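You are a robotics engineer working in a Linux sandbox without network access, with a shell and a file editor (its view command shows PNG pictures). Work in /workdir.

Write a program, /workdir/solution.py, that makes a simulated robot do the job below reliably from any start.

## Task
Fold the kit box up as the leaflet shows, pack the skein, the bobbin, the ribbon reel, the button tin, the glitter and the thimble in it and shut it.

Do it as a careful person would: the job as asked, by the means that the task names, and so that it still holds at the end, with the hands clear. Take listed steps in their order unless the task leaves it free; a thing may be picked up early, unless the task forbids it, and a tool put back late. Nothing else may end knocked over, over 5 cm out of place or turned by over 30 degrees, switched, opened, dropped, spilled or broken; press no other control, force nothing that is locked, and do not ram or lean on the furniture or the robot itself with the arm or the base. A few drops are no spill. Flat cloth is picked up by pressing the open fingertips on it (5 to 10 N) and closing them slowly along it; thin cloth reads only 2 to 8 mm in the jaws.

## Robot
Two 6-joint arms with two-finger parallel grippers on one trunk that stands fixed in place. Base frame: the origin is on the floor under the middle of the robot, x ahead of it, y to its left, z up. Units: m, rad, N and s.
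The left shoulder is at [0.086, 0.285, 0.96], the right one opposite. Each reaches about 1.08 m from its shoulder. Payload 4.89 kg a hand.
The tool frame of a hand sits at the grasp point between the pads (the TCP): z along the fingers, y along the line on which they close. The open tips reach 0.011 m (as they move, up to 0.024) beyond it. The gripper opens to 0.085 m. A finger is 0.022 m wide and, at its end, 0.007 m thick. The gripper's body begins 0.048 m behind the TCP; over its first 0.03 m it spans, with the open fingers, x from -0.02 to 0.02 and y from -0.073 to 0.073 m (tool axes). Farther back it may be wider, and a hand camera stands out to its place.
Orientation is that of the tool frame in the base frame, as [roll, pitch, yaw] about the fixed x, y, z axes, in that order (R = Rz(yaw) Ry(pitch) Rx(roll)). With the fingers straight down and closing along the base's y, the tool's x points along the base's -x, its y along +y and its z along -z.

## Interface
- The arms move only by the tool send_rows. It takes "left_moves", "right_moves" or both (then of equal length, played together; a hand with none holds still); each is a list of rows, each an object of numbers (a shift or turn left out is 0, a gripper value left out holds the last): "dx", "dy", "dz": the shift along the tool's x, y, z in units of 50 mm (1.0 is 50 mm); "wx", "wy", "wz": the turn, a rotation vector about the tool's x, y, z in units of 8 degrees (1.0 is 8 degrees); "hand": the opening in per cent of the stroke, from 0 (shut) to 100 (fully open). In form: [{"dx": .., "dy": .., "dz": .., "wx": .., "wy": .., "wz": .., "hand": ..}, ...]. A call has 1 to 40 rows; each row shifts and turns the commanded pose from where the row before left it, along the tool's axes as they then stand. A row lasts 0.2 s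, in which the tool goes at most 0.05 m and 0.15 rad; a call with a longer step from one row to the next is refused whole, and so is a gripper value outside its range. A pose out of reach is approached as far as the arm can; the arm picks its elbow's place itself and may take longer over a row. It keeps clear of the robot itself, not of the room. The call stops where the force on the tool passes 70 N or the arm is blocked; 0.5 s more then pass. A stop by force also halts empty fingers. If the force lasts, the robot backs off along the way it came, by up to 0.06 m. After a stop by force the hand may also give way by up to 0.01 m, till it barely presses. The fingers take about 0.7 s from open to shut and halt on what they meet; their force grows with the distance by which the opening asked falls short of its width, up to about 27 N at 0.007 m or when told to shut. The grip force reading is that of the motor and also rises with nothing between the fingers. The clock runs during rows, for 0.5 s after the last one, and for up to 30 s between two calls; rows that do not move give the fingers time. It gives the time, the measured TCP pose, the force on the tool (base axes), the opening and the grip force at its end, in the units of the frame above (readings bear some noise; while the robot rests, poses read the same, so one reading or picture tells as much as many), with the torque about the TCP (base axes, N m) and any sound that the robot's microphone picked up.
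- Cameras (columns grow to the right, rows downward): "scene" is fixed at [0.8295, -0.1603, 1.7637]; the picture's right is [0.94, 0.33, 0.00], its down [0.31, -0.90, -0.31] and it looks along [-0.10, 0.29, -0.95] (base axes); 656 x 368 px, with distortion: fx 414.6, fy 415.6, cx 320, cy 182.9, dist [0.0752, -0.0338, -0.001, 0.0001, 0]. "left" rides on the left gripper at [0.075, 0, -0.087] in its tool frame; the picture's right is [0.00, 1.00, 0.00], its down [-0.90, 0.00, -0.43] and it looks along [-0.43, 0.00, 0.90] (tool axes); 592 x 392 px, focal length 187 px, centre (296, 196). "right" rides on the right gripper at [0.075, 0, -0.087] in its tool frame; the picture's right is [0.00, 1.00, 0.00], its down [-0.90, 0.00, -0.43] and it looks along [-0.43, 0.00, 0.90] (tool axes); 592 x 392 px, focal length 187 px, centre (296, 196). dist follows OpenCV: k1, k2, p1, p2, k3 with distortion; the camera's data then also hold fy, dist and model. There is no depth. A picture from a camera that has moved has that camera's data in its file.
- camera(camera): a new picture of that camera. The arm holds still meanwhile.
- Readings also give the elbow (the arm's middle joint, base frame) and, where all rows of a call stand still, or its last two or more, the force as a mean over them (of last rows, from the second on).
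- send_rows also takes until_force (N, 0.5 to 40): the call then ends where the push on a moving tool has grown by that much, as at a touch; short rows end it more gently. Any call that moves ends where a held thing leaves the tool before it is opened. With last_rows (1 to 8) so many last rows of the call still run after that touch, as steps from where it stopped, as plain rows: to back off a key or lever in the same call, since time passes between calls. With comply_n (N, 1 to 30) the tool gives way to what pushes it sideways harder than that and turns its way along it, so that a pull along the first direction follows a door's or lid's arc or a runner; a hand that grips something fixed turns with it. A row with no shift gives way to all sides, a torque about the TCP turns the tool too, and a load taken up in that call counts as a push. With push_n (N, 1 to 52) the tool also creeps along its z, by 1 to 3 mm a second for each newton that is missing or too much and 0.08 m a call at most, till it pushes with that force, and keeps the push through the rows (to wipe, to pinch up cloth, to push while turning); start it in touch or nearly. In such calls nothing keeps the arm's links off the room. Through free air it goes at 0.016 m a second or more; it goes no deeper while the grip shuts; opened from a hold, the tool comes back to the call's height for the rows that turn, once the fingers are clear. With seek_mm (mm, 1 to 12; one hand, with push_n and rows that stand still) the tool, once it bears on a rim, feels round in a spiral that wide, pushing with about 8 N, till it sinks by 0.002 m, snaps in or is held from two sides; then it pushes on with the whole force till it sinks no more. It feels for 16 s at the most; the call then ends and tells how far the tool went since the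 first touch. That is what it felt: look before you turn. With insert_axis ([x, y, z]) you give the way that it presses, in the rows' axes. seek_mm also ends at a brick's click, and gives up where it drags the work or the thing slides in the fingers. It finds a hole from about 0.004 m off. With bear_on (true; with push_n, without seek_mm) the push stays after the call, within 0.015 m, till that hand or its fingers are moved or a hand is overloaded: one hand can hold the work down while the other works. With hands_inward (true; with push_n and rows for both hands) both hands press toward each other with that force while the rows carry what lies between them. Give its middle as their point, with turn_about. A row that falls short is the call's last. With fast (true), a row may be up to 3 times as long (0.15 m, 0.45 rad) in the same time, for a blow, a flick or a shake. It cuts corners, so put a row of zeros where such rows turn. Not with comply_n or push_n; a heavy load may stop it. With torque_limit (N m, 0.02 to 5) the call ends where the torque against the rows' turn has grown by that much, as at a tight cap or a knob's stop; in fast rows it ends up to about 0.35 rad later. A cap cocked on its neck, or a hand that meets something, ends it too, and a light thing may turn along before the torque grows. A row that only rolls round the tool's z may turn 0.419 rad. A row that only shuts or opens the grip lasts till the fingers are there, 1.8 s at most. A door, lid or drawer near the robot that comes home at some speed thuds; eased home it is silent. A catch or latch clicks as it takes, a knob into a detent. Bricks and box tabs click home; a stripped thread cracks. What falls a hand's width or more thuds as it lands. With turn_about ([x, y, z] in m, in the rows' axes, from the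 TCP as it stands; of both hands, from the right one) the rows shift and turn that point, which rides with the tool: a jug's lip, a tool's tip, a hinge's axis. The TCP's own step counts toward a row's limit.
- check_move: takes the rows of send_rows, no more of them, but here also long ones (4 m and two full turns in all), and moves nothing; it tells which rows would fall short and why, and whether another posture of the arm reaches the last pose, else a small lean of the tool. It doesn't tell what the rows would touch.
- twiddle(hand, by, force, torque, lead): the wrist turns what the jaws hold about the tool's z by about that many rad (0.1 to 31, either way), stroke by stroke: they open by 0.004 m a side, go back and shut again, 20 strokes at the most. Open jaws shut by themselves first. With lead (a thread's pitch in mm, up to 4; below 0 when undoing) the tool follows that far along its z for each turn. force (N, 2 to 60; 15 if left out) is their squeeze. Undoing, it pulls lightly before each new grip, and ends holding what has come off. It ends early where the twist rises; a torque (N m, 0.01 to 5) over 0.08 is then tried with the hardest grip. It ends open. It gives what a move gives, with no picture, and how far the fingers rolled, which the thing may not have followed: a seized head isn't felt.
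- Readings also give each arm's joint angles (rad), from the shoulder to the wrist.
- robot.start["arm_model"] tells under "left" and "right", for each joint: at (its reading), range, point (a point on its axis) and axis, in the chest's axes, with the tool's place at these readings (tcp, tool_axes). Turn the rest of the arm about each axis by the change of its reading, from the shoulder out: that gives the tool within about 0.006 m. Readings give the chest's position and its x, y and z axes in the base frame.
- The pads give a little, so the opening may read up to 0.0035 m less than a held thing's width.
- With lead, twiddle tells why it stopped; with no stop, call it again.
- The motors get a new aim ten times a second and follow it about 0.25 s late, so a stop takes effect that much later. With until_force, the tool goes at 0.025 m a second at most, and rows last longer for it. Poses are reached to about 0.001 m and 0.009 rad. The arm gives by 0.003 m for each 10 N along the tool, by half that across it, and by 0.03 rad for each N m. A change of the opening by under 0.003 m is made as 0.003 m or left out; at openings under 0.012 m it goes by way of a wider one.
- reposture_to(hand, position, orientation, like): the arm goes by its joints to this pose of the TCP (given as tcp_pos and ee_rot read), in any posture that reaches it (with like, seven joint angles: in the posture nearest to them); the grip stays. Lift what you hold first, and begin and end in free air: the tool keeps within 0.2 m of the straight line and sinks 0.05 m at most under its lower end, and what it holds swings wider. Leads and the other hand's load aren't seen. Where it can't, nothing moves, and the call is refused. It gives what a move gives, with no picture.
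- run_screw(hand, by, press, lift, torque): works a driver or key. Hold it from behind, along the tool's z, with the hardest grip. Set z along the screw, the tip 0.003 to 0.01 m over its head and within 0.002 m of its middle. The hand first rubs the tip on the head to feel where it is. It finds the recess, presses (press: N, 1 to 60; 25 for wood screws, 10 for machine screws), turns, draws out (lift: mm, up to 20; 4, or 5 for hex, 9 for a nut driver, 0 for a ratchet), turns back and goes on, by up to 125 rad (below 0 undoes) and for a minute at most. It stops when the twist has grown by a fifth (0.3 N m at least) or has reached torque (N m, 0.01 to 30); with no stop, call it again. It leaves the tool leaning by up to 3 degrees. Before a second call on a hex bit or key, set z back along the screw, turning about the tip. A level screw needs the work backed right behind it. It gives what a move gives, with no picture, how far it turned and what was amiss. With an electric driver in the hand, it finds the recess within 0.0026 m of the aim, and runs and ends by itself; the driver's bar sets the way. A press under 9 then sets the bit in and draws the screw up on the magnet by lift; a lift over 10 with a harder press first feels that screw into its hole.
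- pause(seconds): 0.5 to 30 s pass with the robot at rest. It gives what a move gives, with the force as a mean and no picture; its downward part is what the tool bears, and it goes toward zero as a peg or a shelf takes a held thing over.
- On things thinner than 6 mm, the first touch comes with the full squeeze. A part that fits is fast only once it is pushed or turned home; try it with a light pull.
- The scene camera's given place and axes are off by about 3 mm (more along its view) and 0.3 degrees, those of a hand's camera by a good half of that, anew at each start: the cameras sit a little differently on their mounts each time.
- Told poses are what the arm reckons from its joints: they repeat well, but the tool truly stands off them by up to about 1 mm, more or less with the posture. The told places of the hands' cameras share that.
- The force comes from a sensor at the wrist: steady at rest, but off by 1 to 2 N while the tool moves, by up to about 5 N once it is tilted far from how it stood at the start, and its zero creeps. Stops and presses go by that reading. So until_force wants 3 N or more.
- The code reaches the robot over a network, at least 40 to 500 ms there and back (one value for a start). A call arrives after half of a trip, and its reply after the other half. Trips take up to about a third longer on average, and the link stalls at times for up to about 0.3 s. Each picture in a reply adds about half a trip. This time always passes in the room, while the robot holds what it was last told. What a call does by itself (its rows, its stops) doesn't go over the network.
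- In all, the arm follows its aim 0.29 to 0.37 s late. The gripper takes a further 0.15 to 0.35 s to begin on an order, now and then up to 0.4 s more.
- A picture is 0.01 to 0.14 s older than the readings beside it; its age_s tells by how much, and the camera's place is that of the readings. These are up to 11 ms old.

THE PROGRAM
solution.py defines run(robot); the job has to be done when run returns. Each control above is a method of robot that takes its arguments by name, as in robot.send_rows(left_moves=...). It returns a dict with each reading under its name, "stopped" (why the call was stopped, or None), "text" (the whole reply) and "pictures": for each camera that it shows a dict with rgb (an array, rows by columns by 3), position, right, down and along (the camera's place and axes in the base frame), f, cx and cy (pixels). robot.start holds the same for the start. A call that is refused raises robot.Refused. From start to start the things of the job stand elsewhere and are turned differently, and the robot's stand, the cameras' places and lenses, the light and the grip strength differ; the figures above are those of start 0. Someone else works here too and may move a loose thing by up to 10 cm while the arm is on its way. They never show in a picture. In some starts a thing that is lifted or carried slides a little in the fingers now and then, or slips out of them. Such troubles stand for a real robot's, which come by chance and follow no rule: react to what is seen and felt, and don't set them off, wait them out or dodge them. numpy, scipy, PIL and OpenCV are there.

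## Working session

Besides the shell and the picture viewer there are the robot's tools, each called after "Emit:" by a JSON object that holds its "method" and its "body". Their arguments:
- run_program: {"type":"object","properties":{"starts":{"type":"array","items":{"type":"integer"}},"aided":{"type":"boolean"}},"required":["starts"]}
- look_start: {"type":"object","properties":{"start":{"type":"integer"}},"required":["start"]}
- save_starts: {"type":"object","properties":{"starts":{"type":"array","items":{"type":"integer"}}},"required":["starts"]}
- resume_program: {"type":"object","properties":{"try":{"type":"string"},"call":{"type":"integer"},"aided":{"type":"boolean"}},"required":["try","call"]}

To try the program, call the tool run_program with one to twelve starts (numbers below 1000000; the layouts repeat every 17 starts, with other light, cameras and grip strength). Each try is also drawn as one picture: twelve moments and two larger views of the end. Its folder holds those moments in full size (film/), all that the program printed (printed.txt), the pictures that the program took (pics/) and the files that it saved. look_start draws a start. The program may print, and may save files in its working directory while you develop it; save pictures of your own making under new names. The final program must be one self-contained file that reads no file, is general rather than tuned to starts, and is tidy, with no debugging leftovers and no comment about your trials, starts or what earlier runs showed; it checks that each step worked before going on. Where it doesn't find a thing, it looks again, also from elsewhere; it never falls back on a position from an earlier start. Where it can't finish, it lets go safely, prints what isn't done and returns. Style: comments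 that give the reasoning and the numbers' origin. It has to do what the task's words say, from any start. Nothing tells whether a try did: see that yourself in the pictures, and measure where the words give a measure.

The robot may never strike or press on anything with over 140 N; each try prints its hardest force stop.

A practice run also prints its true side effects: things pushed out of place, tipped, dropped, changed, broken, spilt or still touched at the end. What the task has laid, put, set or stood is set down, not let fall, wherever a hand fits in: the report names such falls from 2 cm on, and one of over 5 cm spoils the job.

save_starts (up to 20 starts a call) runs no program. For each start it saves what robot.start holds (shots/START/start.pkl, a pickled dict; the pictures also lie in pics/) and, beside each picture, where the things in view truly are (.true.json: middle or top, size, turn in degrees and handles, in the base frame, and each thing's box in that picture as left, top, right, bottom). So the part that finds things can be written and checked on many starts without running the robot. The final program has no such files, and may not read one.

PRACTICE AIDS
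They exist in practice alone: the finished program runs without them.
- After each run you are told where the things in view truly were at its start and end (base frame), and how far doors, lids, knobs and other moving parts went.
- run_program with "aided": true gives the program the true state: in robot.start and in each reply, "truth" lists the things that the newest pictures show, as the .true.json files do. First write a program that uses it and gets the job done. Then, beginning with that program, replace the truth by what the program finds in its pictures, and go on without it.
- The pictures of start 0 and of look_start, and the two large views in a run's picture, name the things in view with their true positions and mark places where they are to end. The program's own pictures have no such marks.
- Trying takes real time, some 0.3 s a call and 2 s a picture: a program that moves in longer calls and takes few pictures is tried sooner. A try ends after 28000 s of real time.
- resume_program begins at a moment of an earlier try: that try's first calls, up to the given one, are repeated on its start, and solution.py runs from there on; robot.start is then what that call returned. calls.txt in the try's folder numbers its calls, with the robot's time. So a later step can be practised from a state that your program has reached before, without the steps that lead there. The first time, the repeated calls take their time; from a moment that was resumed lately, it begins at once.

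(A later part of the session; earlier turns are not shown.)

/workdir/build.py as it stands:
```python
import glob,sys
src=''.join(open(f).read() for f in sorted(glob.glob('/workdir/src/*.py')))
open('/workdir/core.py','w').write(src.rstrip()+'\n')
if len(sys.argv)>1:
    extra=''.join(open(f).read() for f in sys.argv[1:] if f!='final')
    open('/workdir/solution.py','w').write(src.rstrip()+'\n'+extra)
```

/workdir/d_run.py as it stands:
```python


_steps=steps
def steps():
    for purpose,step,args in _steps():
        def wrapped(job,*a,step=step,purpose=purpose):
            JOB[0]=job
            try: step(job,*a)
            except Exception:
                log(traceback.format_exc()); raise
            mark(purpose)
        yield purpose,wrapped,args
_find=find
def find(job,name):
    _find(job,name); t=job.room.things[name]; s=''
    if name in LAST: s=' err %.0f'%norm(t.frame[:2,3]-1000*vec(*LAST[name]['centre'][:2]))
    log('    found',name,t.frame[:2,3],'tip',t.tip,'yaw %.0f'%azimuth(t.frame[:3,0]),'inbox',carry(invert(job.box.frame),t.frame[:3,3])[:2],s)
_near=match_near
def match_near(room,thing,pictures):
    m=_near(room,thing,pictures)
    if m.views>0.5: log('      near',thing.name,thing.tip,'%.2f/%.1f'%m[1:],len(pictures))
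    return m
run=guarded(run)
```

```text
truly, parts that move: kit box right side turns from 90 (shut) to 0 (open) degrees: 0 at the start, 0 to 159.5 on the way, 89.9 at the end; kit box right back ear turns from 90 (shut) to 0 (open) degrees: 0 at the start, -73.9 to 162.3 on the way, 93 at the end; kit box right front ear turns from 90 (shut) to 0 (open) degrees: -0 at the start, -74 to 157.7 on the way, 89.6 at the end; kit box right lid wing turns from 90 (shut) to 0 (open) degrees: 0 at the start, 0 to 160.1 on the way, 93.3 at the end; kit box back wall turns from 90 (shut) to 0 (open) degrees: -0 at the start, -0.1 to 90.6 on the way, 88 at the end; kit box left back ear turns from 90 (shut) to 0 (open) degrees: 0 at the start, -74.4 to 161.9 on the way, 92.8 at the end; kit box left side turns from 90 (shut) to 0 (open) degrees: 0 at the start, 0 to 159.7 on the way, 89.9 at the end; kit box front wall turns from 90 (shut) to 0 (open) degrees: -0 at the start, -0.1 to 90.6 on the way, 89.5 at the end
The bobbin gave trouble: the left jaws hold nothing
The box is folded, packed and shut.

start 89: the program ran to its end; ended at 897 s after 426 calls; force stops 0; side effects: none; picture: runs/090_start89/film.png
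truly, at the start (base frame, m): kit box middle [0.645, 0.358, 0.741], turned 86.0 degrees; skein middle [1.033, 0.342, 0.756], turned 78.0 degrees; kit box inside top [0.644, 0.358, 0.743], turned 86.0 degrees; bobbin middle [1.056, 0.167, 0.753], turned 118.0 degrees; ribbon reel middle [1.073, 0.248, 0.749], turned 145.0 degrees; button tin middle [0.944, 0.434, 0.75], turned -89.0 degrees; glitter middle [0.924, 0.313, 0.752], turned 124.0 degrees; thimble middle [0.986, 0.2, 0.751], turned -18.0 degrees; kit box right back ear middle [0.543, 0.483, 0.741], turned to 0.0 degrees (shut 90.0, open 0.0); kit box right side middle [0.654, 0.475, 0.741], turned to 0.0 degrees (shut 90.0, open 0.0); kit box right lid wing middle [0.432, 0.481, 0.741], turned to 0.0 degrees (shut 90.0, open 0.0); leaflet middle [0.783, 0.642, 0.873], turned 4.0 degrees; kit box back wall middle [0.534, 0.366, 0.741], turned to -0.0 degrees (shut 90.0, open 0.0); kit box lid middle [0.427, 0.374, 0.741], turned to 0.0 degrees (shut 90.0, open 0.0); kit box right front ear middle [0.766, 0.466, 0.741], turned to -0.0 degrees (shut 90.0, open 0.0); kit box front wall middle [0.757, 0.349, 0.741], turned to -0.0 degrees (shut 90.0, open 0.0)
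truly, at the end (base frame, m): kit box inside top [0.496, 0.304, 0.743], turned 131.0 degrees; kit box wall top middle [0.56, 0.36, 0.792], turned to 92.0 degrees (shut 90.0, open 0.0); kit box lid middle [0.492, 0.301, 0.791], turned to 93.1 degrees (shut 90.0, open 0.0); kit box inner wall middle [0.557, 0.358, 0.767], turned to 87.2 degrees (shut 90.0, open 0.0); kit box front wall middle [0.563, 0.362, 0.767], turned to 89.4 degrees (shut 90.0, open 0.0); kit box right lid wing middle [0.437, 0.368, 0.771], turned to 91.6 degrees (shut 90.0, open 0.0); kit box right side middle [0.437, 0.375, 0.767], turned to 89.7 degrees (shut 90.0, open 0.0); kit box left lid wing middle [0.551, 0.237, 0.771], turned to 89.8 degrees (shut 90.0, open 0.0); kit box left side middle [0.557, 0.236, 0.767], turned to 89.9 degrees (shut 90.0, open 0.0); kit box back wall middle [0.431, 0.248, 0.767], turned to 87.8 degrees (shut 90.0, open 0.0); leaflet middle [0.783, 0.642, 0.873], turned 4.0 degrees
truly, parts that move: kit box right back ear turns from 90 (shut) to 0 (open) degrees: 0 at the start, -75.9 to 162 on the way, 91.5 at the end; kit box right side turns from 90 (shut) to 0 (open) degrees: 0 at the start, 0 to 160.2 on the way, 89.7 at the end; kit box right lid wing turns from 90 (shut) to 0 (open) degrees: 0 at the start, 0 to 157.3 on the way, 91.6 at the end; kit box back wall turns from 90 (shut) to 0 (open) degrees: -0 at the start, -0.2 to 90.6 on the way, 87.8 at the end; kit box lid turns from 90 (shut) to 0 (open) degrees: 0 at the start, -0.4 to 93.1 on the way, 93.1 at the end; kit box right front ear turns from 90 (shut) to 0 (open) degrees: -0 at the start, -76 to 161.5 on the way, 89.6 at the end; kit box front wall turns from 90 (shut) to 0 (open) degrees: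 -0 at the start, -0 to 90.6 on the way, 89.4 at the end; kit box wall top turns from 90 (shut) to 0 (open) degrees: -0 at the start, -0 to 96.7 on the way, 92 at the end
The box is folded, packed and shut.

start 90: the program ran to its end; ended at 816 s after 396 calls; force stops 0; side effects: none; picture: runs/090_start90/film.png
truly, at the start (base frame, m): kit box middle [0.651, -0.152, 0.741], turned 53.0 degrees; skein middle [0.952, -0.276, 0.756], turned -167.0 degrees; kit box inside top [0.649, -0.151, 0.743], turned 53.0 degrees; bobbin middle [0.868, -0.49, 0.753], turned 145.0 degrees; ribbon reel middle [0.824, -0.382, 0.749], turned -2.0 degrees; button tin middle [0.912, -0.537, 0.75], turned -153.0 degrees; glitter middle [0.934, -0.405, 0.752], turned -156.0 degrees; thimble middle [0.804, -0.539, 0.751], turned 51.0 degrees; kit box right lid wing middle [0.537, 0.067, 0.741], turned to 0.0 degrees (shut 90.0, open 0.0); kit box right back ear middle [0.632, 0.009, 0.741], turned to 0.0 degrees (shut 90.0, open 0.0); kit box lid middle [0.476, -0.02, 0.741], turned to 0.0 degrees (shut 90.0, open 0.0); kit box back wall middle [0.561, -0.085, 0.741], turned to -0.0 degrees (shut 90.0, open 0.0); kit box lid flap middle [0.394, 0.042, 0.741], turned to 0.0 degrees (shut 90.0, open 0.0); kit box right side middle [0.721, -0.058, 0.741], turned to 0.0 degrees (shut 90.0, open 0.0); kit box left lid wing middle [0.409, -0.103, 0.741], turned to 0.0 degrees (shut 90.0, open 0.0); kit box left back ear middle [0.491, -0.178, 0.741], turned to 0.0 degrees (shut 90.0, open 0.0)
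truly, at the end (base frame, m): kit box inside top [0.624, -0.079, 0.743], turned 61.0 degrees; kit box wall top middle [0.698, -0.121, 0.792], turned to 92.2 degrees (shut 90.0, open 0.0); kit box lid middle [0.619, -0.077, 0.791], turned to 93.0 degrees (shut 90.0, open 0.0); kit box inner wall middle [0.695, -0.119, 0.767], turned to 87.0 degrees (shut 90.0, open 0.0); kit box front wall middle [0.701, -0.123, 0.767], turned to 89.5 degrees (shut 90.0, open 0.0); kit box right lid wing middle [0.664, -0.003, 0.772], turned to 91.6 degrees (shut 90.0, open 0.0); kit box right side middle [0.67, 0.0, 0.767], turned to 89.9 degrees (shut 90.0, open 0.0); kit box left lid wing middle [0.579, -0.154, 0.772], turned to 90.3 degrees (shut 90.0, open 0.0); kit box left side middle [0.581, -0.16, 0.767], turned to 89.9 degrees (shut 90.0, open 0.0); kit box back wall middle [0.549, -0.037, 0.767], turned to 87.7 degrees (shut 90.0, open 0.0); leaflet middle [0.895, 0.031, 0.873], turned -51.0 degrees
truly, parts that move: kit box right lid wing turns from 90 (shut) to 0 (open) degrees: 0 at the start, 0 to 157.8 on the way, 91.6 at the end; kit box right back ear turns from 90 (shut) to 0 (open) degrees: 0 at the start, -74.3 to 159.9 on the way, 90.9 at the end; kit box lid turns from 90 (shut) to 0 (open) degrees: 0 at the start, -0.3 to 93 on the way, 93 at the end; kit box back wall turns from 90 (shut) to 0 (open) degrees: -0 at the start, -0.1 to 90.5 on the way, 87.7 at the end; kit box lid flap turns from 90 (shut) to 0 (open) degrees: 0 at the start, 0 to 123.4 on the way, 86.7 at the end; kit box right side turns from 90 (shut) to 0 (open) degrees: 0 at the start, 0 to 159.7 on the way, 89.9 at the end; kit box left lid wing turns from 90 (shut) to 0 (open) degrees: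 0 at the start, 0 to 160.6 on the way, 90.3 at the end; kit box left back ear turns from 90 (shut) to 0 (open) degrees: 0 at the start, -74.9 to 161 on the way, 90.8 at the end
The box is folded, packed and shut.

start 91: the program ran to its end; ended at 774 s after 400 calls; force stops 0; side effects: none; picture: runs/090_start91/film.png
truly, at the start (base frame, m): kit box middle [0.659, 0.28, 0.741], turned 79.0 degrees; skein middle [0.941, 0.251, 0.756], turned 96.0 degrees; kit box inside top [0.657, 0.28, 0.743], turned 79.0 degrees; bobbin middle [1.038, 0.134, 0.753], turned -95.0 degrees; ribbon reel middle [0.964, 0.363, 0.749], turned -119.0 degrees; button tin middle [0.842, 0.073, 0.75], turned 8.0 degrees; glitter middle [0.968, 0.151, 0.752], turned -113.0 degrees; thimble middle [0.864, 0.171, 0.751], turned 88.0 degrees; leaflet middle [0.718, 0.532, 0.873], turned -4.0 degrees; kit box right side middle [0.681, 0.395, 0.741], turned to 0.0 degrees (shut 90.0, open 0.0); kit box right back ear middle [0.571, 0.416, 0.741], turned to 0.0 degrees (shut 90.0, open 0.0); kit box back wall middle [0.549, 0.301, 0.741], turned to -0.0 degrees (shut 90.0, open 0.0); kit box right front ear middle [0.792, 0.373, 0.741], turned to -0.0 degrees (shut 90.0, open 0.0); kit box right lid wing middle [0.461, 0.427, 0.741], turned to 0.0 degrees (shut 90.0, open 0.0); kit box front wall middle [0.769, 0.258, 0.741], turned to -0.0 degrees (shut 90.0, open 0.0); kit box lid middle [0.444, 0.321, 0.741], turned to 0.0 degrees (shut 90.0, open 0.0)
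truly, at the end (base frame, m): kit box inside top [0.625, 0.151, 0.743], turned 87.0 degrees; kit box wall top middle [0.71, 0.147, 0.792], turned to 92.7 degrees (shut 90.0, open 0.0); kit box lid middle [0.62, 0.151, 0.792], turned to 92.7 degrees (shut 90.0, open 0.0); kit box inner wall middle [0.706, 0.147, 0.767], turned to 86.5 degrees (shut 90.0, open 0.0); kit box front wall middle [0.713, 0.146, 0.767], turned to 89.5 degrees (shut 90.0, open 0.0); kit box right lid wing middle [0.627, 0.237, 0.772], turned to 93.1 degrees (shut 90.0, open 0.0); kit box right side middle [0.632, 0.242, 0.767], turned to 89.9 degrees (shut 90.0, open 0.0); kit box left lid wing middle [0.618, 0.064, 0.772], turned to 89.7 degrees (shut 90.0, open 0.0); kit box left side middle [0.622, 0.06, 0.767], turned to 89.9 degrees (shut 90.0, open 0.0); kit box back wall middle [0.539, 0.156, 0.767], turned to 87.7 degrees (shut 90.0, open 0.0); leaflet middle [0.718, 0.532, 0.873], turned -4.0 degrees
truly, parts that move: kit box right side turns from 90 (shut) to 0 (open) degrees: 0 at the start, 0 to 160.3 on the way, 89.9 at the end; kit box right back ear turns from 90 (shut) to 0 (open) degrees: 0 at the start, -76.3 to 159.8 on the way, 91 at the end; kit box back wall turns from 90 (shut) to 0 (open) degrees: -0 at the start, -0.3 to 90.5 on the way, 87.7 at the end; kit box right front ear turns from 90 (shut) to 0 (open) degrees: -0 at the start, -76.3 to 155.3 on the way, 89.6 at the end; kit box right lid wing turns from 90 (shut) to 0 (open) degrees: 0 at the start, 0 to 160.4 on the way, 93.1 at the end; kit box front wall turns from 90 (shut) to 0 (open) degrees: -0 at the start, -0 to 90.6 on the way, 89.5 at the end; kit box lid turns from 90 (shut) to 0 (open) degrees: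 0 at the start, -0.4 to 92.7 on the way, 92.7 at the end; kit box wall top turns from 90 (shut) to 0 (open) degrees: -0 at the start, -0 to 96.7 on the way, 92.7 at the end
The box is folded, packed and shut.

start 92: the program ran to its end; ended at 821 s after 413 calls; force stops 0; side effects: none; picture: runs/090_start92/film.png
truly, at the start (base frame, m): kit box middle [0.685, -0.116, 0.741], turned 59.0 degrees; skein middle [0.975, -0.299, 0.756], turned -117.0 degrees; kit box inside top [0.683, -0.116, 0.743], turned 59.0 degrees; bobbin middle [0.86, -0.394, 0.753], turned 58.0 degrees; ribbon reel middle [0.866, -0.483, 0.749], turned -41.0 degrees; button tin middle [0.908, -0.24, 0.75], turned 10.0 degrees; glitter middle [0.737, -0.417, 0.752], turned -128.0 degrees; thimble middle [0.852, -0.547, 0.751], turned 102.0 degrees; kit box lid middle [0.496, -0.005, 0.741], turned to 0.0 degrees (shut 90.0, open 0.0); kit box back wall middle [0.588, -0.059, 0.741], turned to -0.0 degrees (shut 90.0, open 0.0); kit box right lid wing middle [0.547, 0.089, 0.741], turned to 0.0 degrees (shut 90.0, open 0.0); kit box right back ear middle [0.648, 0.041, 0.741], turned to 0.0 degrees (shut 90.0, open 0.0); kit box left lid wing middle [0.439, -0.095, 0.741], turned to 0.0 degrees (shut 90.0, open 0.0); kit box lid flap middle [0.408, 0.047, 0.741], turned to 0.0 degrees (shut 90.0, open 0.0); kit box left back ear middle [0.529, -0.16, 0.741], turned to 0.0 degrees (shut 90.0, open 0.0); kit box right side middle [0.744, -0.015, 0.741], turned to 0.0 degrees (shut 90.0, open 0.0)
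truly, at the end (base frame, m): kit box inside top [0.643, 0.0, 0.743], turned 59.0 degrees; kit box wall top middle [0.716, -0.045, 0.792], turned to 92.1 degrees (shut 90.0, open 0.0); kit box lid middle [0.638, 0.002, 0.791], turned to 93.1 degrees (shut 90.0, open 0.0); kit box inner wall middle [0.713, -0.043, 0.767], turned to 87.1 degrees (shut 90.0, open 0.0); kit box front wall middle [0.719, -0.046, 0.767], turned to 89.4 degrees (shut 90.0, open 0.0); kit box right lid wing middle [0.686, 0.075, 0.771], turned to 90.0 degrees (shut 90.0, open 0.0); kit box right side middle [0.692, 0.077, 0.767], turned to 89.5 degrees (shut 90.0, open 0.0); kit box left lid wing middle [0.596, -0.073, 0.771], turned to 92.0 degrees (shut 90.0, open 0.0); kit box left side middle [0.597, -0.08, 0.767], turned to 89.9 degrees (shut 90.0, open 0.0); kit box back wall middle [0.569, 0.044, 0.767], turned to 87.8 degrees (shut 90.0, open 0.0); leaflet middle [0.92, 0.066, 0.873], turned -43.0 degrees
truly, parts that move: kit box lid turns from 90 (shut) to 0 (open) degrees: 0 at the start, -0.5 to 93.1 on the way, 93.1 at the end; kit box back wall turns from 90 (shut) to 0 (open) degrees: -0 at the start, -0.1 to 90.5 on the way, 87.8 at the end; kit box right lid wing turns from 90 (shut) to 0 (open) degrees: 0 at the start, 0 to 158 on the way, 90 at the end; kit box right back ear turns from 90 (shut) to 0 (open) degrees: 0 at the start, -73.9 to 161.5 on the way, 91.3 at the end; kit box left lid wing turns from 90 (shut) to 0 (open) degrees: 0 at the start, 0 to 158.1 on the way, 92 at the end; kit box lid flap turns from 90 (shut) to 0 (open) degrees: 0 at the start, 0 to 121.1 on the way, 86.7 at the end; kit box left back ear turns from 90 (shut) to 0 (open) degrees: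 0 at the start, -73.1 to 161.1 on the way, 91.5 at the end; kit box right side turns from 90 (shut) to 0 (open) degrees: 0 at the start, 0 to 159.5 on the way, 89.5 at the end
The box is folded, packed and shut.

start 93: the program ran to its end; ended at 926 s after 442 calls; force stops 0; side effects: none; picture: runs/090_start93/film.png
truly, at the start (base frame, m): kit box middle [0.616, 0.268, 0.741], turned 91.0 degrees; skein middle [1.084, 0.242, 0.756], turned 80.0 degrees; kit box inside top [0.614, 0.268, 0.743], turned 91.0 degrees; bobbin middle [0.939, 0.374, 0.753], turned 124.0 degrees; ribbon reel middle [0.933, 0.205, 0.749], turned -120.0 degrees; button tin middle [1.009, 0.428, 0.75], turned -68.0 degrees; glitter middle [0.91, 0.278, 0.752], turned -23.0 degrees; thimble middle [0.889, 0.368, 0.751], turned 43.0 degrees; kit box right back ear middle [0.502, 0.382, 0.741], turned to 0.0 degrees (shut 90.0, open 0.0); kit box right lid wing middle [0.391, 0.37, 0.741], turned to 0.0 degrees (shut 90.0, open 0.0); kit box right side middle [0.613, 0.385, 0.741], turned to 0.0 degrees (shut 90.0, open 0.0); kit box back wall middle [0.504, 0.266, 0.741], turned to -0.0 degrees (shut 90.0, open 0.0); kit box lid middle [0.397, 0.263, 0.741], turned to 0.0 degrees (shut 90.0, open 0.0); kit box left back ear middle [0.507, 0.149, 0.741], turned to 0.0 degrees (shut 90.0, open 0.0); kit box lid flap middle [0.294, 0.261, 0.741], turned to 0.0 degrees (shut 90.0, open 0.0); kit box left side middle [0.618, 0.151, 0.741], turned to 0.0 degrees (shut 90.0, open 0.0)
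truly, at the end (base frame, m): kit box middle [0.683, 0.2, 0.741], turned 49.0 degrees; kit box inside top [0.681, 0.201, 0.743], turned 49.0 degrees; kit box wall top middle [0.746, 0.145, 0.792], turned to 91.6 degrees (shut 90.0, open 0.0); kit box lid middle [0.677, 0.205, 0.793], turned to 91.8 degrees (shut 90.0, open 0.0); kit box lid flap middle [0.739, 0.151, 0.773], turned to 87.8 degrees (shut 90.0, open 0.0); kit box inner wall middle [0.743, 0.148, 0.767], turned to 87.6 degrees (shut 90.0, open 0.0); kit box front wall middle [0.748, 0.143, 0.767], turned to 89.4 degrees (shut 90.0, open 0.0); kit box right lid wing middle [0.737, 0.268, 0.774], turned to 90.4 degrees (shut 90.0, open 0.0); kit box right side middle [0.742, 0.269, 0.767], turned to 89.9 degrees (shut 90.0, open 0.0); kit box left lid wing middle [0.623, 0.137, 0.774], turned to 90.9 degrees (shut 90.0, open 0.0); kit box left side middle [0.623, 0.131, 0.767], turned to 89.9 degrees (shut 90.0, open 0.0); kit box back wall middle [0.616, 0.257, 0.767], turned to 87.6 degrees (shut 90.0, open 0.0)
truly, parts that move: kit box right back ear turns from 90 (shut) to 0 (open) degrees: 0 at the start, -75.1 to 161.7 on the way, 90.8 at the end; kit box right lid wing turns from 90 (shut) to 0 (open) degrees: 0 at the start, 0 to 158.1 on the way, 90.4 at the end; kit box right side turns from 90 (shut) to 0 (open) degrees: 0 at the start, 0 to 159.9 on the way, 89.9 at the end; kit box back wall turns from 90 (shut) to 0 (open) degrees: -0 at the start, -0.1 to 90.5 on the way, 87.6 at the end; kit box lid turns from 90 (shut) to 0 (open) degrees: 0 at the start, -0.4 to 91.8 on the way, 91.8 at the end; kit box left back ear turns from 90 (shut) to 0 (open) degrees: 0 at the start, -71.5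 to 159.8 on the way, 90.8 at the end; kit box lid flap turns from 90 (shut) to 0 (open) degrees: 0 at the start, 0 to 125.5 on the way, 87.8 at the end; kit box left side turns from 90 (shut) to 0 (open) degrees: 0 at the start, 0 to 158.8 on the way, 89.9 at the end
The right wing is 83 degrees short
The box is folded, packed and shut.
```

View /workdir/runs/090_start86/film.png

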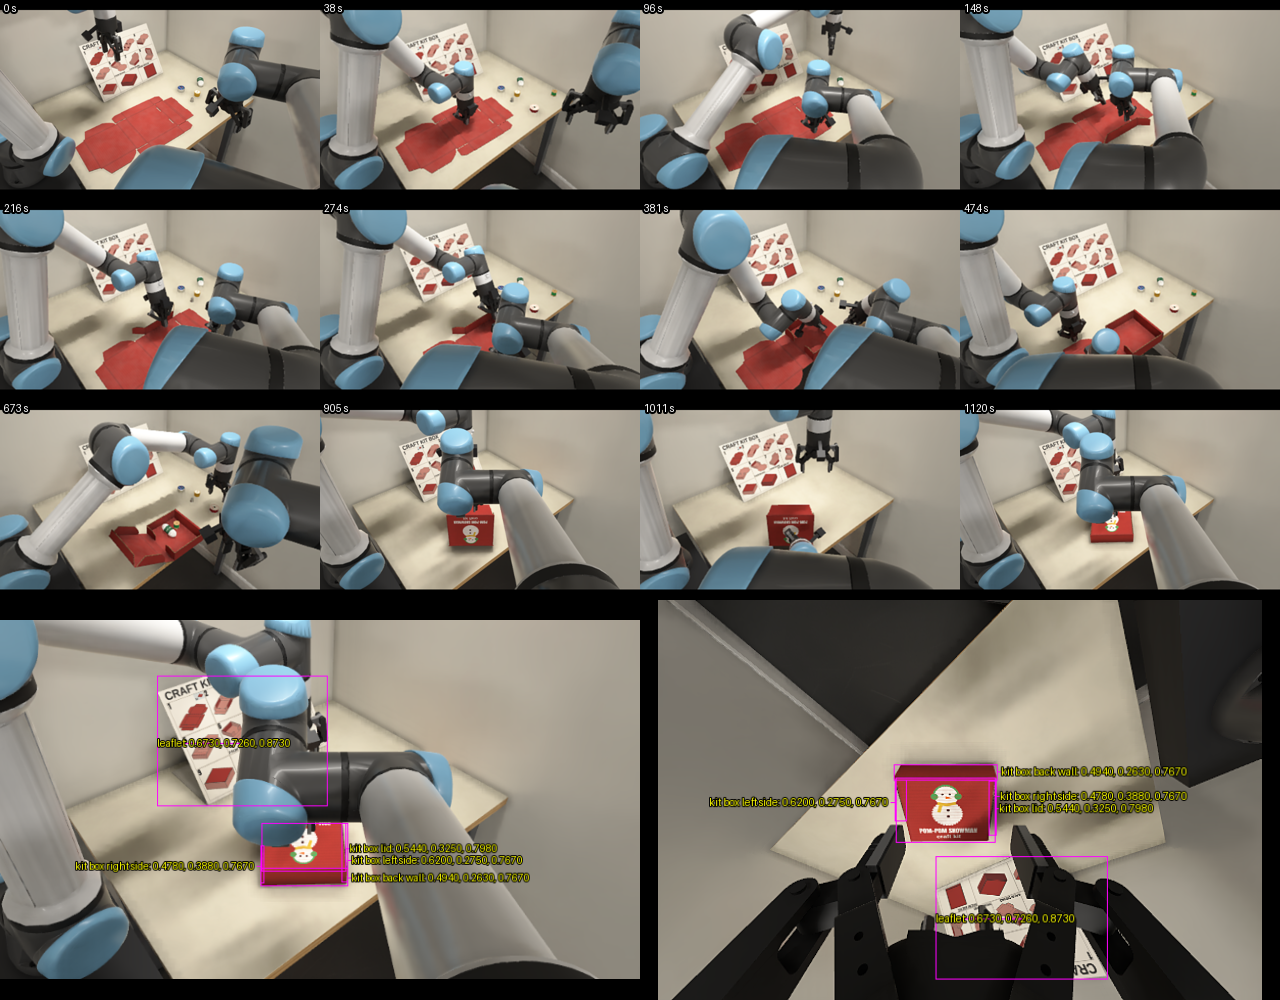

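```bash
cd /workdir && cp solution.py solution_090.py && cat src/l_shut.py && tail -75 runs/090_start86/calls.txt | cut -c1-170; ls runs/090_start86 runs/090_start86/film; ls runs/090_start86/pics | tail -50 | grep png | tr '\n' ' '
```

```text
# ---------------------------------------------------------------------------------------------
# Shutting the lid
# ---------------------------------------------------------------------------------------------

LID_CREASE = vec(-HALF_U, 0, 53)    # once the back wall stands
AJAR = {'back wall': 88, 'lid': 48}  # as far as the lid goes while the other hand pins the box


def on_lid(job, hand, slope, off=vec(0, 0, 0)):
    """The pose of the shut hand that holds the lid down at a slope, near its free end.  It works
    left (`hand` 1) or right (-1) of the middle, and leans that way to make room for the other."""
    lean = min((90 - slope) * 0.45, 22)
    point = swung(LID_CREASE + hand * 50 * V, U, 140, slope, 1.5 + PAD_X * sin(lean))
    return job.box.pose(point + off, tool(hand * 90, hand * 90, lean), TIP + hand * 7 * V)


def lower_lid(job, side, hand):
    """Push the back wall up from behind, and the lid over."""
    def at(point):
        return job.box.pose(point + hand * 50 * V, tool(hand * 90), TIP + hand * 7 * V)

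    job.hands.travel({side: (at(vec(-310, 0, 220)), 0)})
    track = [at(vec(-310, 0, 75))]
    track += [at(swung(vec(-HALF_U, 0, CARD / 2), -U, 216, angle) - 22 * UP)
              for angle in span(30, 90, 6)]
    track += [on_lid(job, hand, slope) for slope in (84, 76, 66, 56, 48, 41)]
    job.hands.go(side, *track, step=20, touch='card', shapes=())
    job.box.angle.update(AJAR)


def tuck(job, side, hand):
    """Take the lid over with the other hand, fold the flap in behind the front wall and press the
    lid down, while the first hand stands behind the box."""
    hands, other, how = job.hands, OTHER[side], dict(touch='card', shapes=(), close=True)
    crease = LID_CREASE - hand * 25 * V

    def straddling(slope, lower, rise=0):
        # One open finger lies on the lid, 42 from its corner, and the other at `lower`.
        upper = swung(crease, U, LID - 42, slope, 1.5)
        u, _, z = lower - upper
        opening, slant = math.hypot(u, z), math.degrees(math.atan2(-z, u))
        return job.box.pose((upper + lower) / 2 + rise * UP, tool(-hand * 90, 0, slant),
                            reach(opening) * UP), opening

    def on_flap(slope, angle, rise=0, depth=23):
        corner = swung(crease, U, LID, slope)
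        return straddling(slope, swung(corner, U, depth, slope - angle, 1.5), rise)

    def behind(u, z):
        return job.box.pose(vec(u, crease[1], z), tool(180, 180, 15), reach(70) * UP), 70

    flap = job.box.angle['flap']
    hands.travel({side: (on_lid(job, hand, 41), 0), other: on_flap(28, flap, 75)},
                 touch='card', shapes=())
    hands.go(side, on_lid(job, hand, 35), on_lid(job, hand, 29), step=8, **how)
    job.box.angle['lid'] = 60
    glance(job)
    hands.go(other, on_flap(28, flap, 25), on_flap(28, flap, 10), on_flap(28, flap),
             on_flap(25, flap + 3), on_flap(22, flap + 7), **how)
    hands.go(side, on_lid(job, hand, 29, vec(-10, hand * 10, 25)),
             job.box.pose(vec(-60, hand * 80, 130), tool(hand * 135, hand * 120, 15)),
             behind(-125, 90), **how)
    hands.go(side, behind(-112, 38), behind(-97, 38), step=10, **how)
    hands.go(other, *[on_flap(*way) for way in ((20, 84), (19, 92), (18, 98), (18, 104), (15, 104),
                                                (12, 104), (9, 104, 0, 20))], **how)
    hands.go(other, *[straddling(slope, vec(u, crease[1], z)) for slope, u, z
                      in ((6, 84, 60), (3, 90, 59), (0, 94, 58), (-1.5, 94, 57))], **how)
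    hands.wait(5)
    held_up = hands.force(other)[2] > 6     # a lid that is home hardly bears on the fingers
    hands.nudge(other, 10 * UP, step=3, **how)
    hands.nudge(other, 60 * UP, **how)
    hands.go(side, behind(-122, 38), behind(-142, 100), step=10, **how)
    if held_up:
        raise Trouble('something holds it up')


416 915.0 s pause
417 915.3 s camera
418 917.9 s send_rows
419 919.4 s pause
420 920.8 s send_rows
421 921.1 s camera
422 927.2 s send_rows
423 934.8 s send_rows
424 935.1 s camera
425 942.8 s send_rows
426 943.1 s camera
427 947.1 s send_rows
428 949.3 s send_rows
429 949.6 s camera
430 956.8 s send_rows
431 957.1 s camera
432 964.0 s send_rows
433 964.3 s camera
434 969.5 s send_rows
435 969.8 s camera
436 977.7 s send_rows
437 978.0 s camera
438 983.2 s send_rows
439 983.5 s camera
440 986.5 s send_rows
441 986.8 s camera
442 996.3 s send_rows
443 996.7 s camera
444 1003.5 s send_rows
445 1003.8 s camera
446 1010.6 s send_rows
447 1010.9 s camera
448 1023.7 s send_rows
449 1025.7 s send_rows
450 1026.0 s camera
451 1031.8 s send_rows
452 1032.1 s camera
453 1035.3 s send_rows
454 1035.6 s camera
455 1040.2 s send_rows
456 1045.0 s send_rows
457 1045.4 s camera
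458 1045.8 s camera
459 1048.1 s send_rows
460 1049.5 s send_rows
461 1050.9 s send_rows
462 1052.1 s send_rows
463 1053.5 s send_rows
464 1062.2 s send_rows
465 1064.2 s send_rows
466 1068.0 s send_rows
467 1069.8 s send_rows
468 1070.1 s camera
469 1070.5 s camera
470 1074.1 s send_rows
471 1077.7 s send_rows
472 1080.3 s send_rows
473 1083.6 s send_rows
474 1086.4 s send_rows
475 1092.2 s pause
476 1094.2 s send_rows
477 1095.4 s send_rows
478 1096.8 s send_rows
479 1099.8 s send_rows
480 1102.8 s send_rows
481 1106.0 s send_rows
482 1106.3 s camera
483 1106.8 s camera
484 1107.2 s camera
485 1110.5 s send_rows
486 1110.8 s camera
487 1116.6 s send_rows
488 1116.9 s camera
489 1119.5 s send_rows
490 1119.8 s camera
runs/090_start86:
calls.txt
film
film.png
pics
printed.txt
solution.py

runs/090_start86/film:
00_0s.png
01_38s.png
02_96s.png
03_148s.png
04_216s.png
05_274s.png
06_381s.png
07_474s.png
08_673s.png
09_905s.png
10_1011s.png
11_1120s.png
471_left.png 473_left.png 476_right.png 479_right.png 481_right.png 483_right.png 485_right.png 487_right.png 489_right.png 491_right.png 493_right.png 496_right.png 499_right.png 501_right.png 503_left.png 506_left.png 507_right.png 518_left.png 519_right.png 532_left.png 533_right.png 534_scene.png 536_left.png 538_left.png 540_left.png 
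```

```bash
cd /workdir && sed -n '385,420p' runs/090_start86/calls.txt | tr '\n' ';'; ls runs/090_start86/pics | grep png | tail -42 | tr '\n' ' '; python - <<'EOF'
import cv2,numpy as np,glob
fs=sorted(glob.glob('runs/090_start86/pics/*.png'))
def sh(fs,path):
    ims=[]
    for f in fs:
        im=cv2.imread(f); im=cv2.resize(im,(592,392)); cv2.putText(im,f.split('/')[-1],(5,20),0,0.6,(0,255,255),1); ims.append(im)
    while len(ims)%3: ims.append(0*ims[0])
    cv2.imwrite(path,np.vstack([np.hstack(ims[i:i+3]) for i in range(0,len(ims),3)]))
sh(fs[-9:],'tmp/a.png')
sh(fs[-35:-23],'tmp/b.png')
EOF
```

```text
385 843.2 s send_rows;386 843.6 s camera;387 844.0 s camera;388 850.2 s send_rows;389 855.2 s send_rows;390 855.5 s camera;391 856.0 s camera;392 858.6 s send_rows;393 860.0 s send_rows;394 861.4 s send_rows;395 862.5 s send_rows;396 863.9 s send_rows;397 872.6 s send_rows;398 874.6 s send_rows;399 878.4 s send_rows;400 880.2 s send_rows;401 880.5 s camera;402 881.0 s camera;403 884.2 s send_rows;404 887.8 s send_rows;405 890.4 s send_rows;406 893.8 s send_rows;407 895.6 s send_rows;408 899.2 s send_rows;409 903.4 s send_rows;410 903.7 s camera;411 904.2 s camera;412 904.7 s camera;413 908.2 s send_rows;414 908.5 s camera;415 913.5 s send_rows;416 915.0 s pause;417 915.3 s camera;418 917.9 s send_rows;419 919.4 s pause;420 920.8 s send_rows;417_left.png 419_left.png 421_left.png 423_left.png 424_right.png 432_left.png 433_right.png 436_left.png 437_right.png 448_left.png 449_right.png 457_left.png 458_right.png 459_scene.png 461_left.png 464_left.png 468_left.png 471_left.png 473_left.png 476_right.png 479_right.png 481_right.png 483_right.png 485_right.png 487_right.png 489_right.png 491_right.png 493_right.png 496_right.png 499_right.png 501_right.png 503_left.png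 506_left.png 507_right.png 518_left.png 519_right.png 532_left.png 533_right.png 534_scene.png 536_left.png 538_left.png 540_left.png 
```

View /workdir/tmp/a.png

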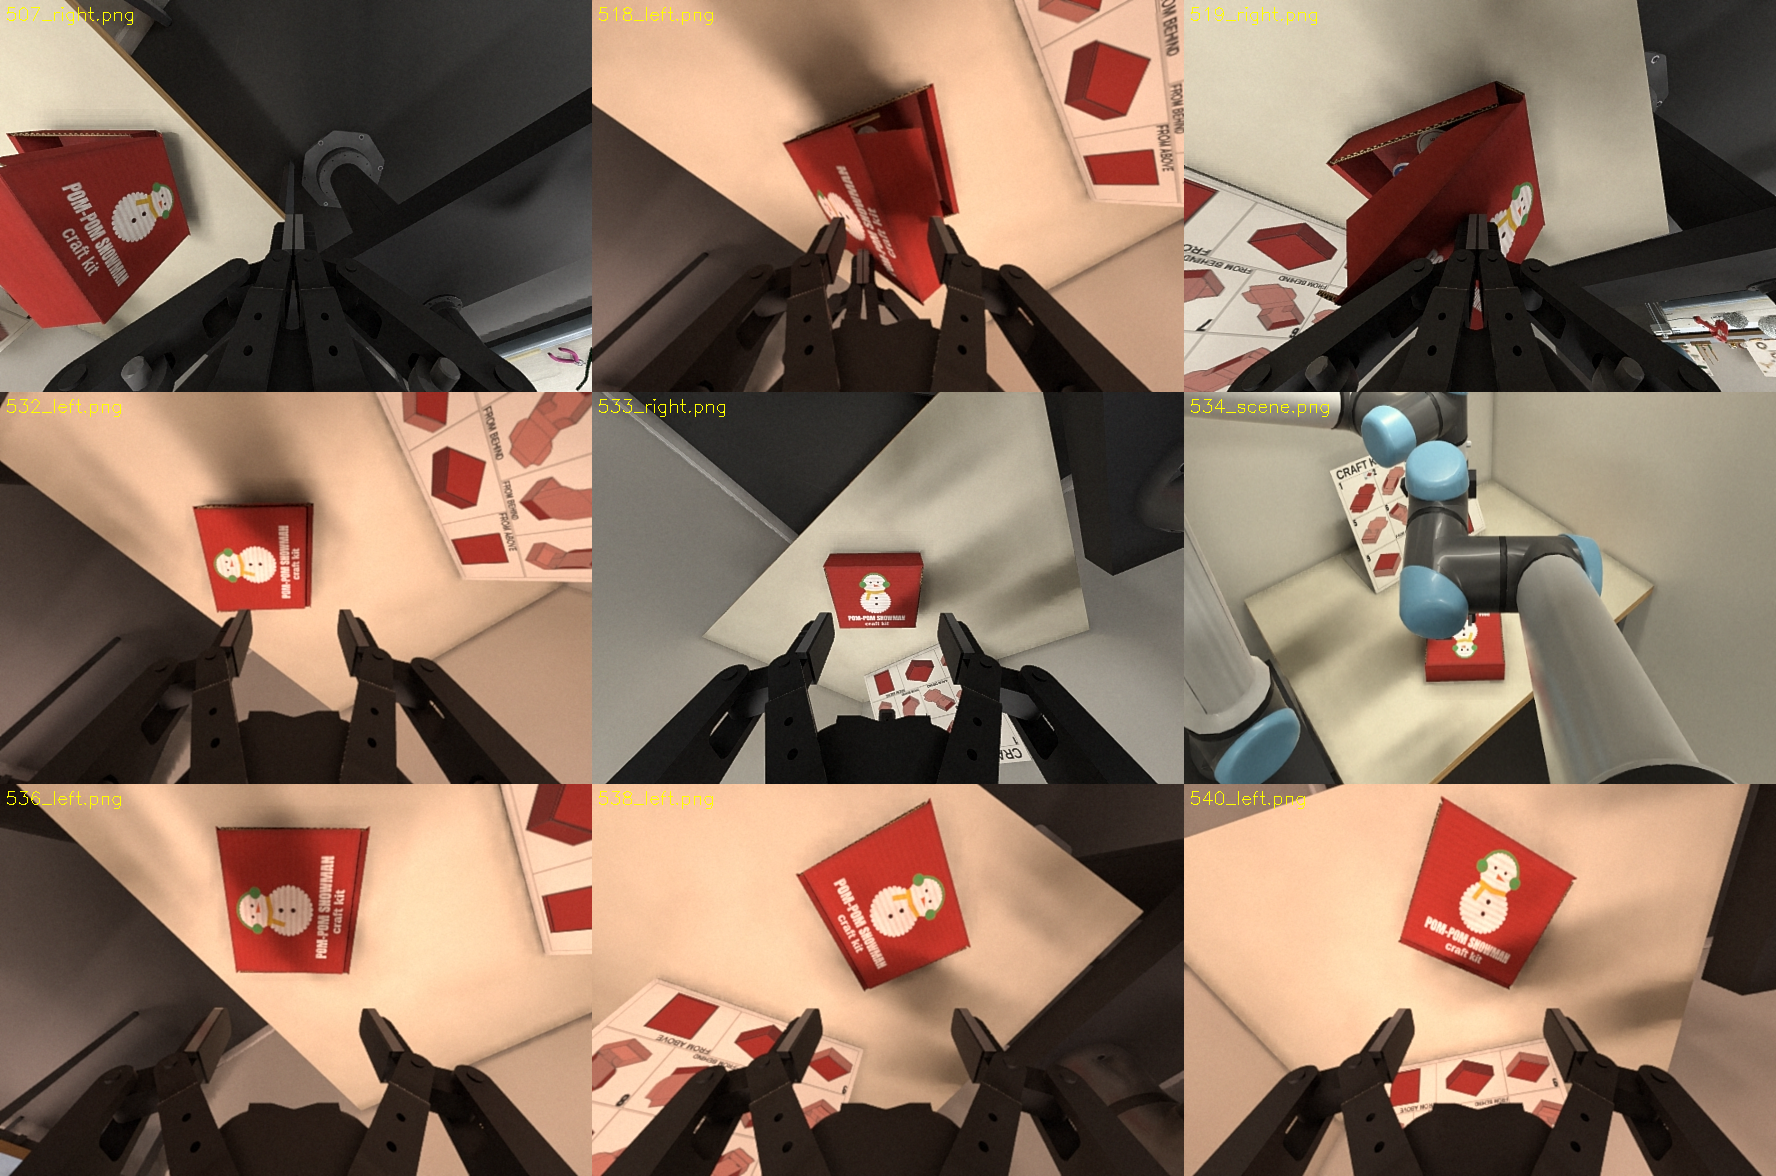

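View /workdir/tmp/b.png

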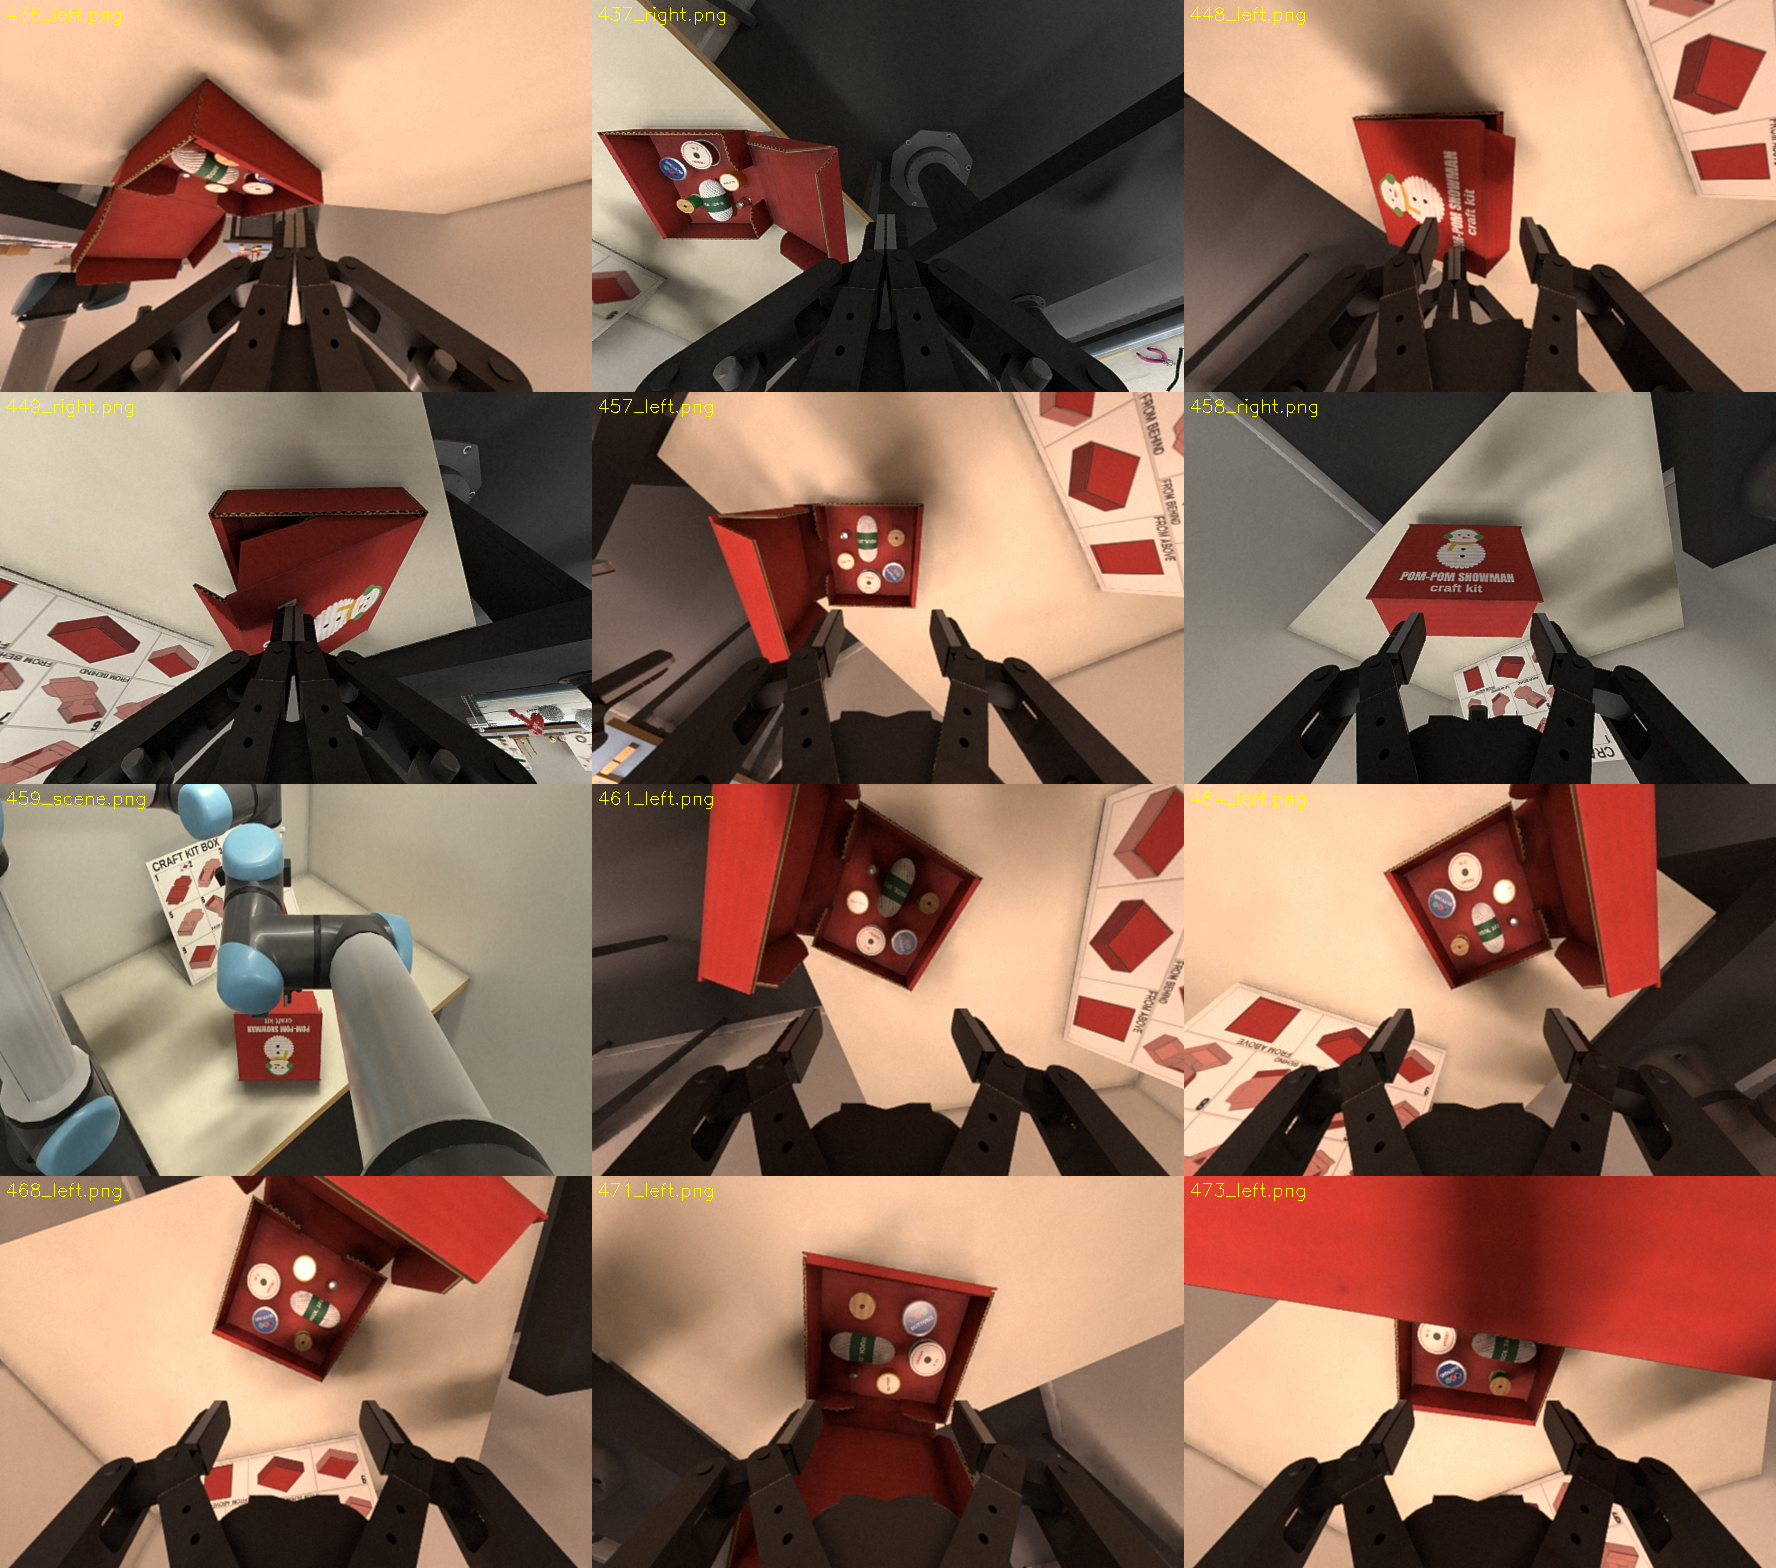

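```bash
cd /workdir && python build.py d_log.py d_run.py
```

```text
(no output)
```

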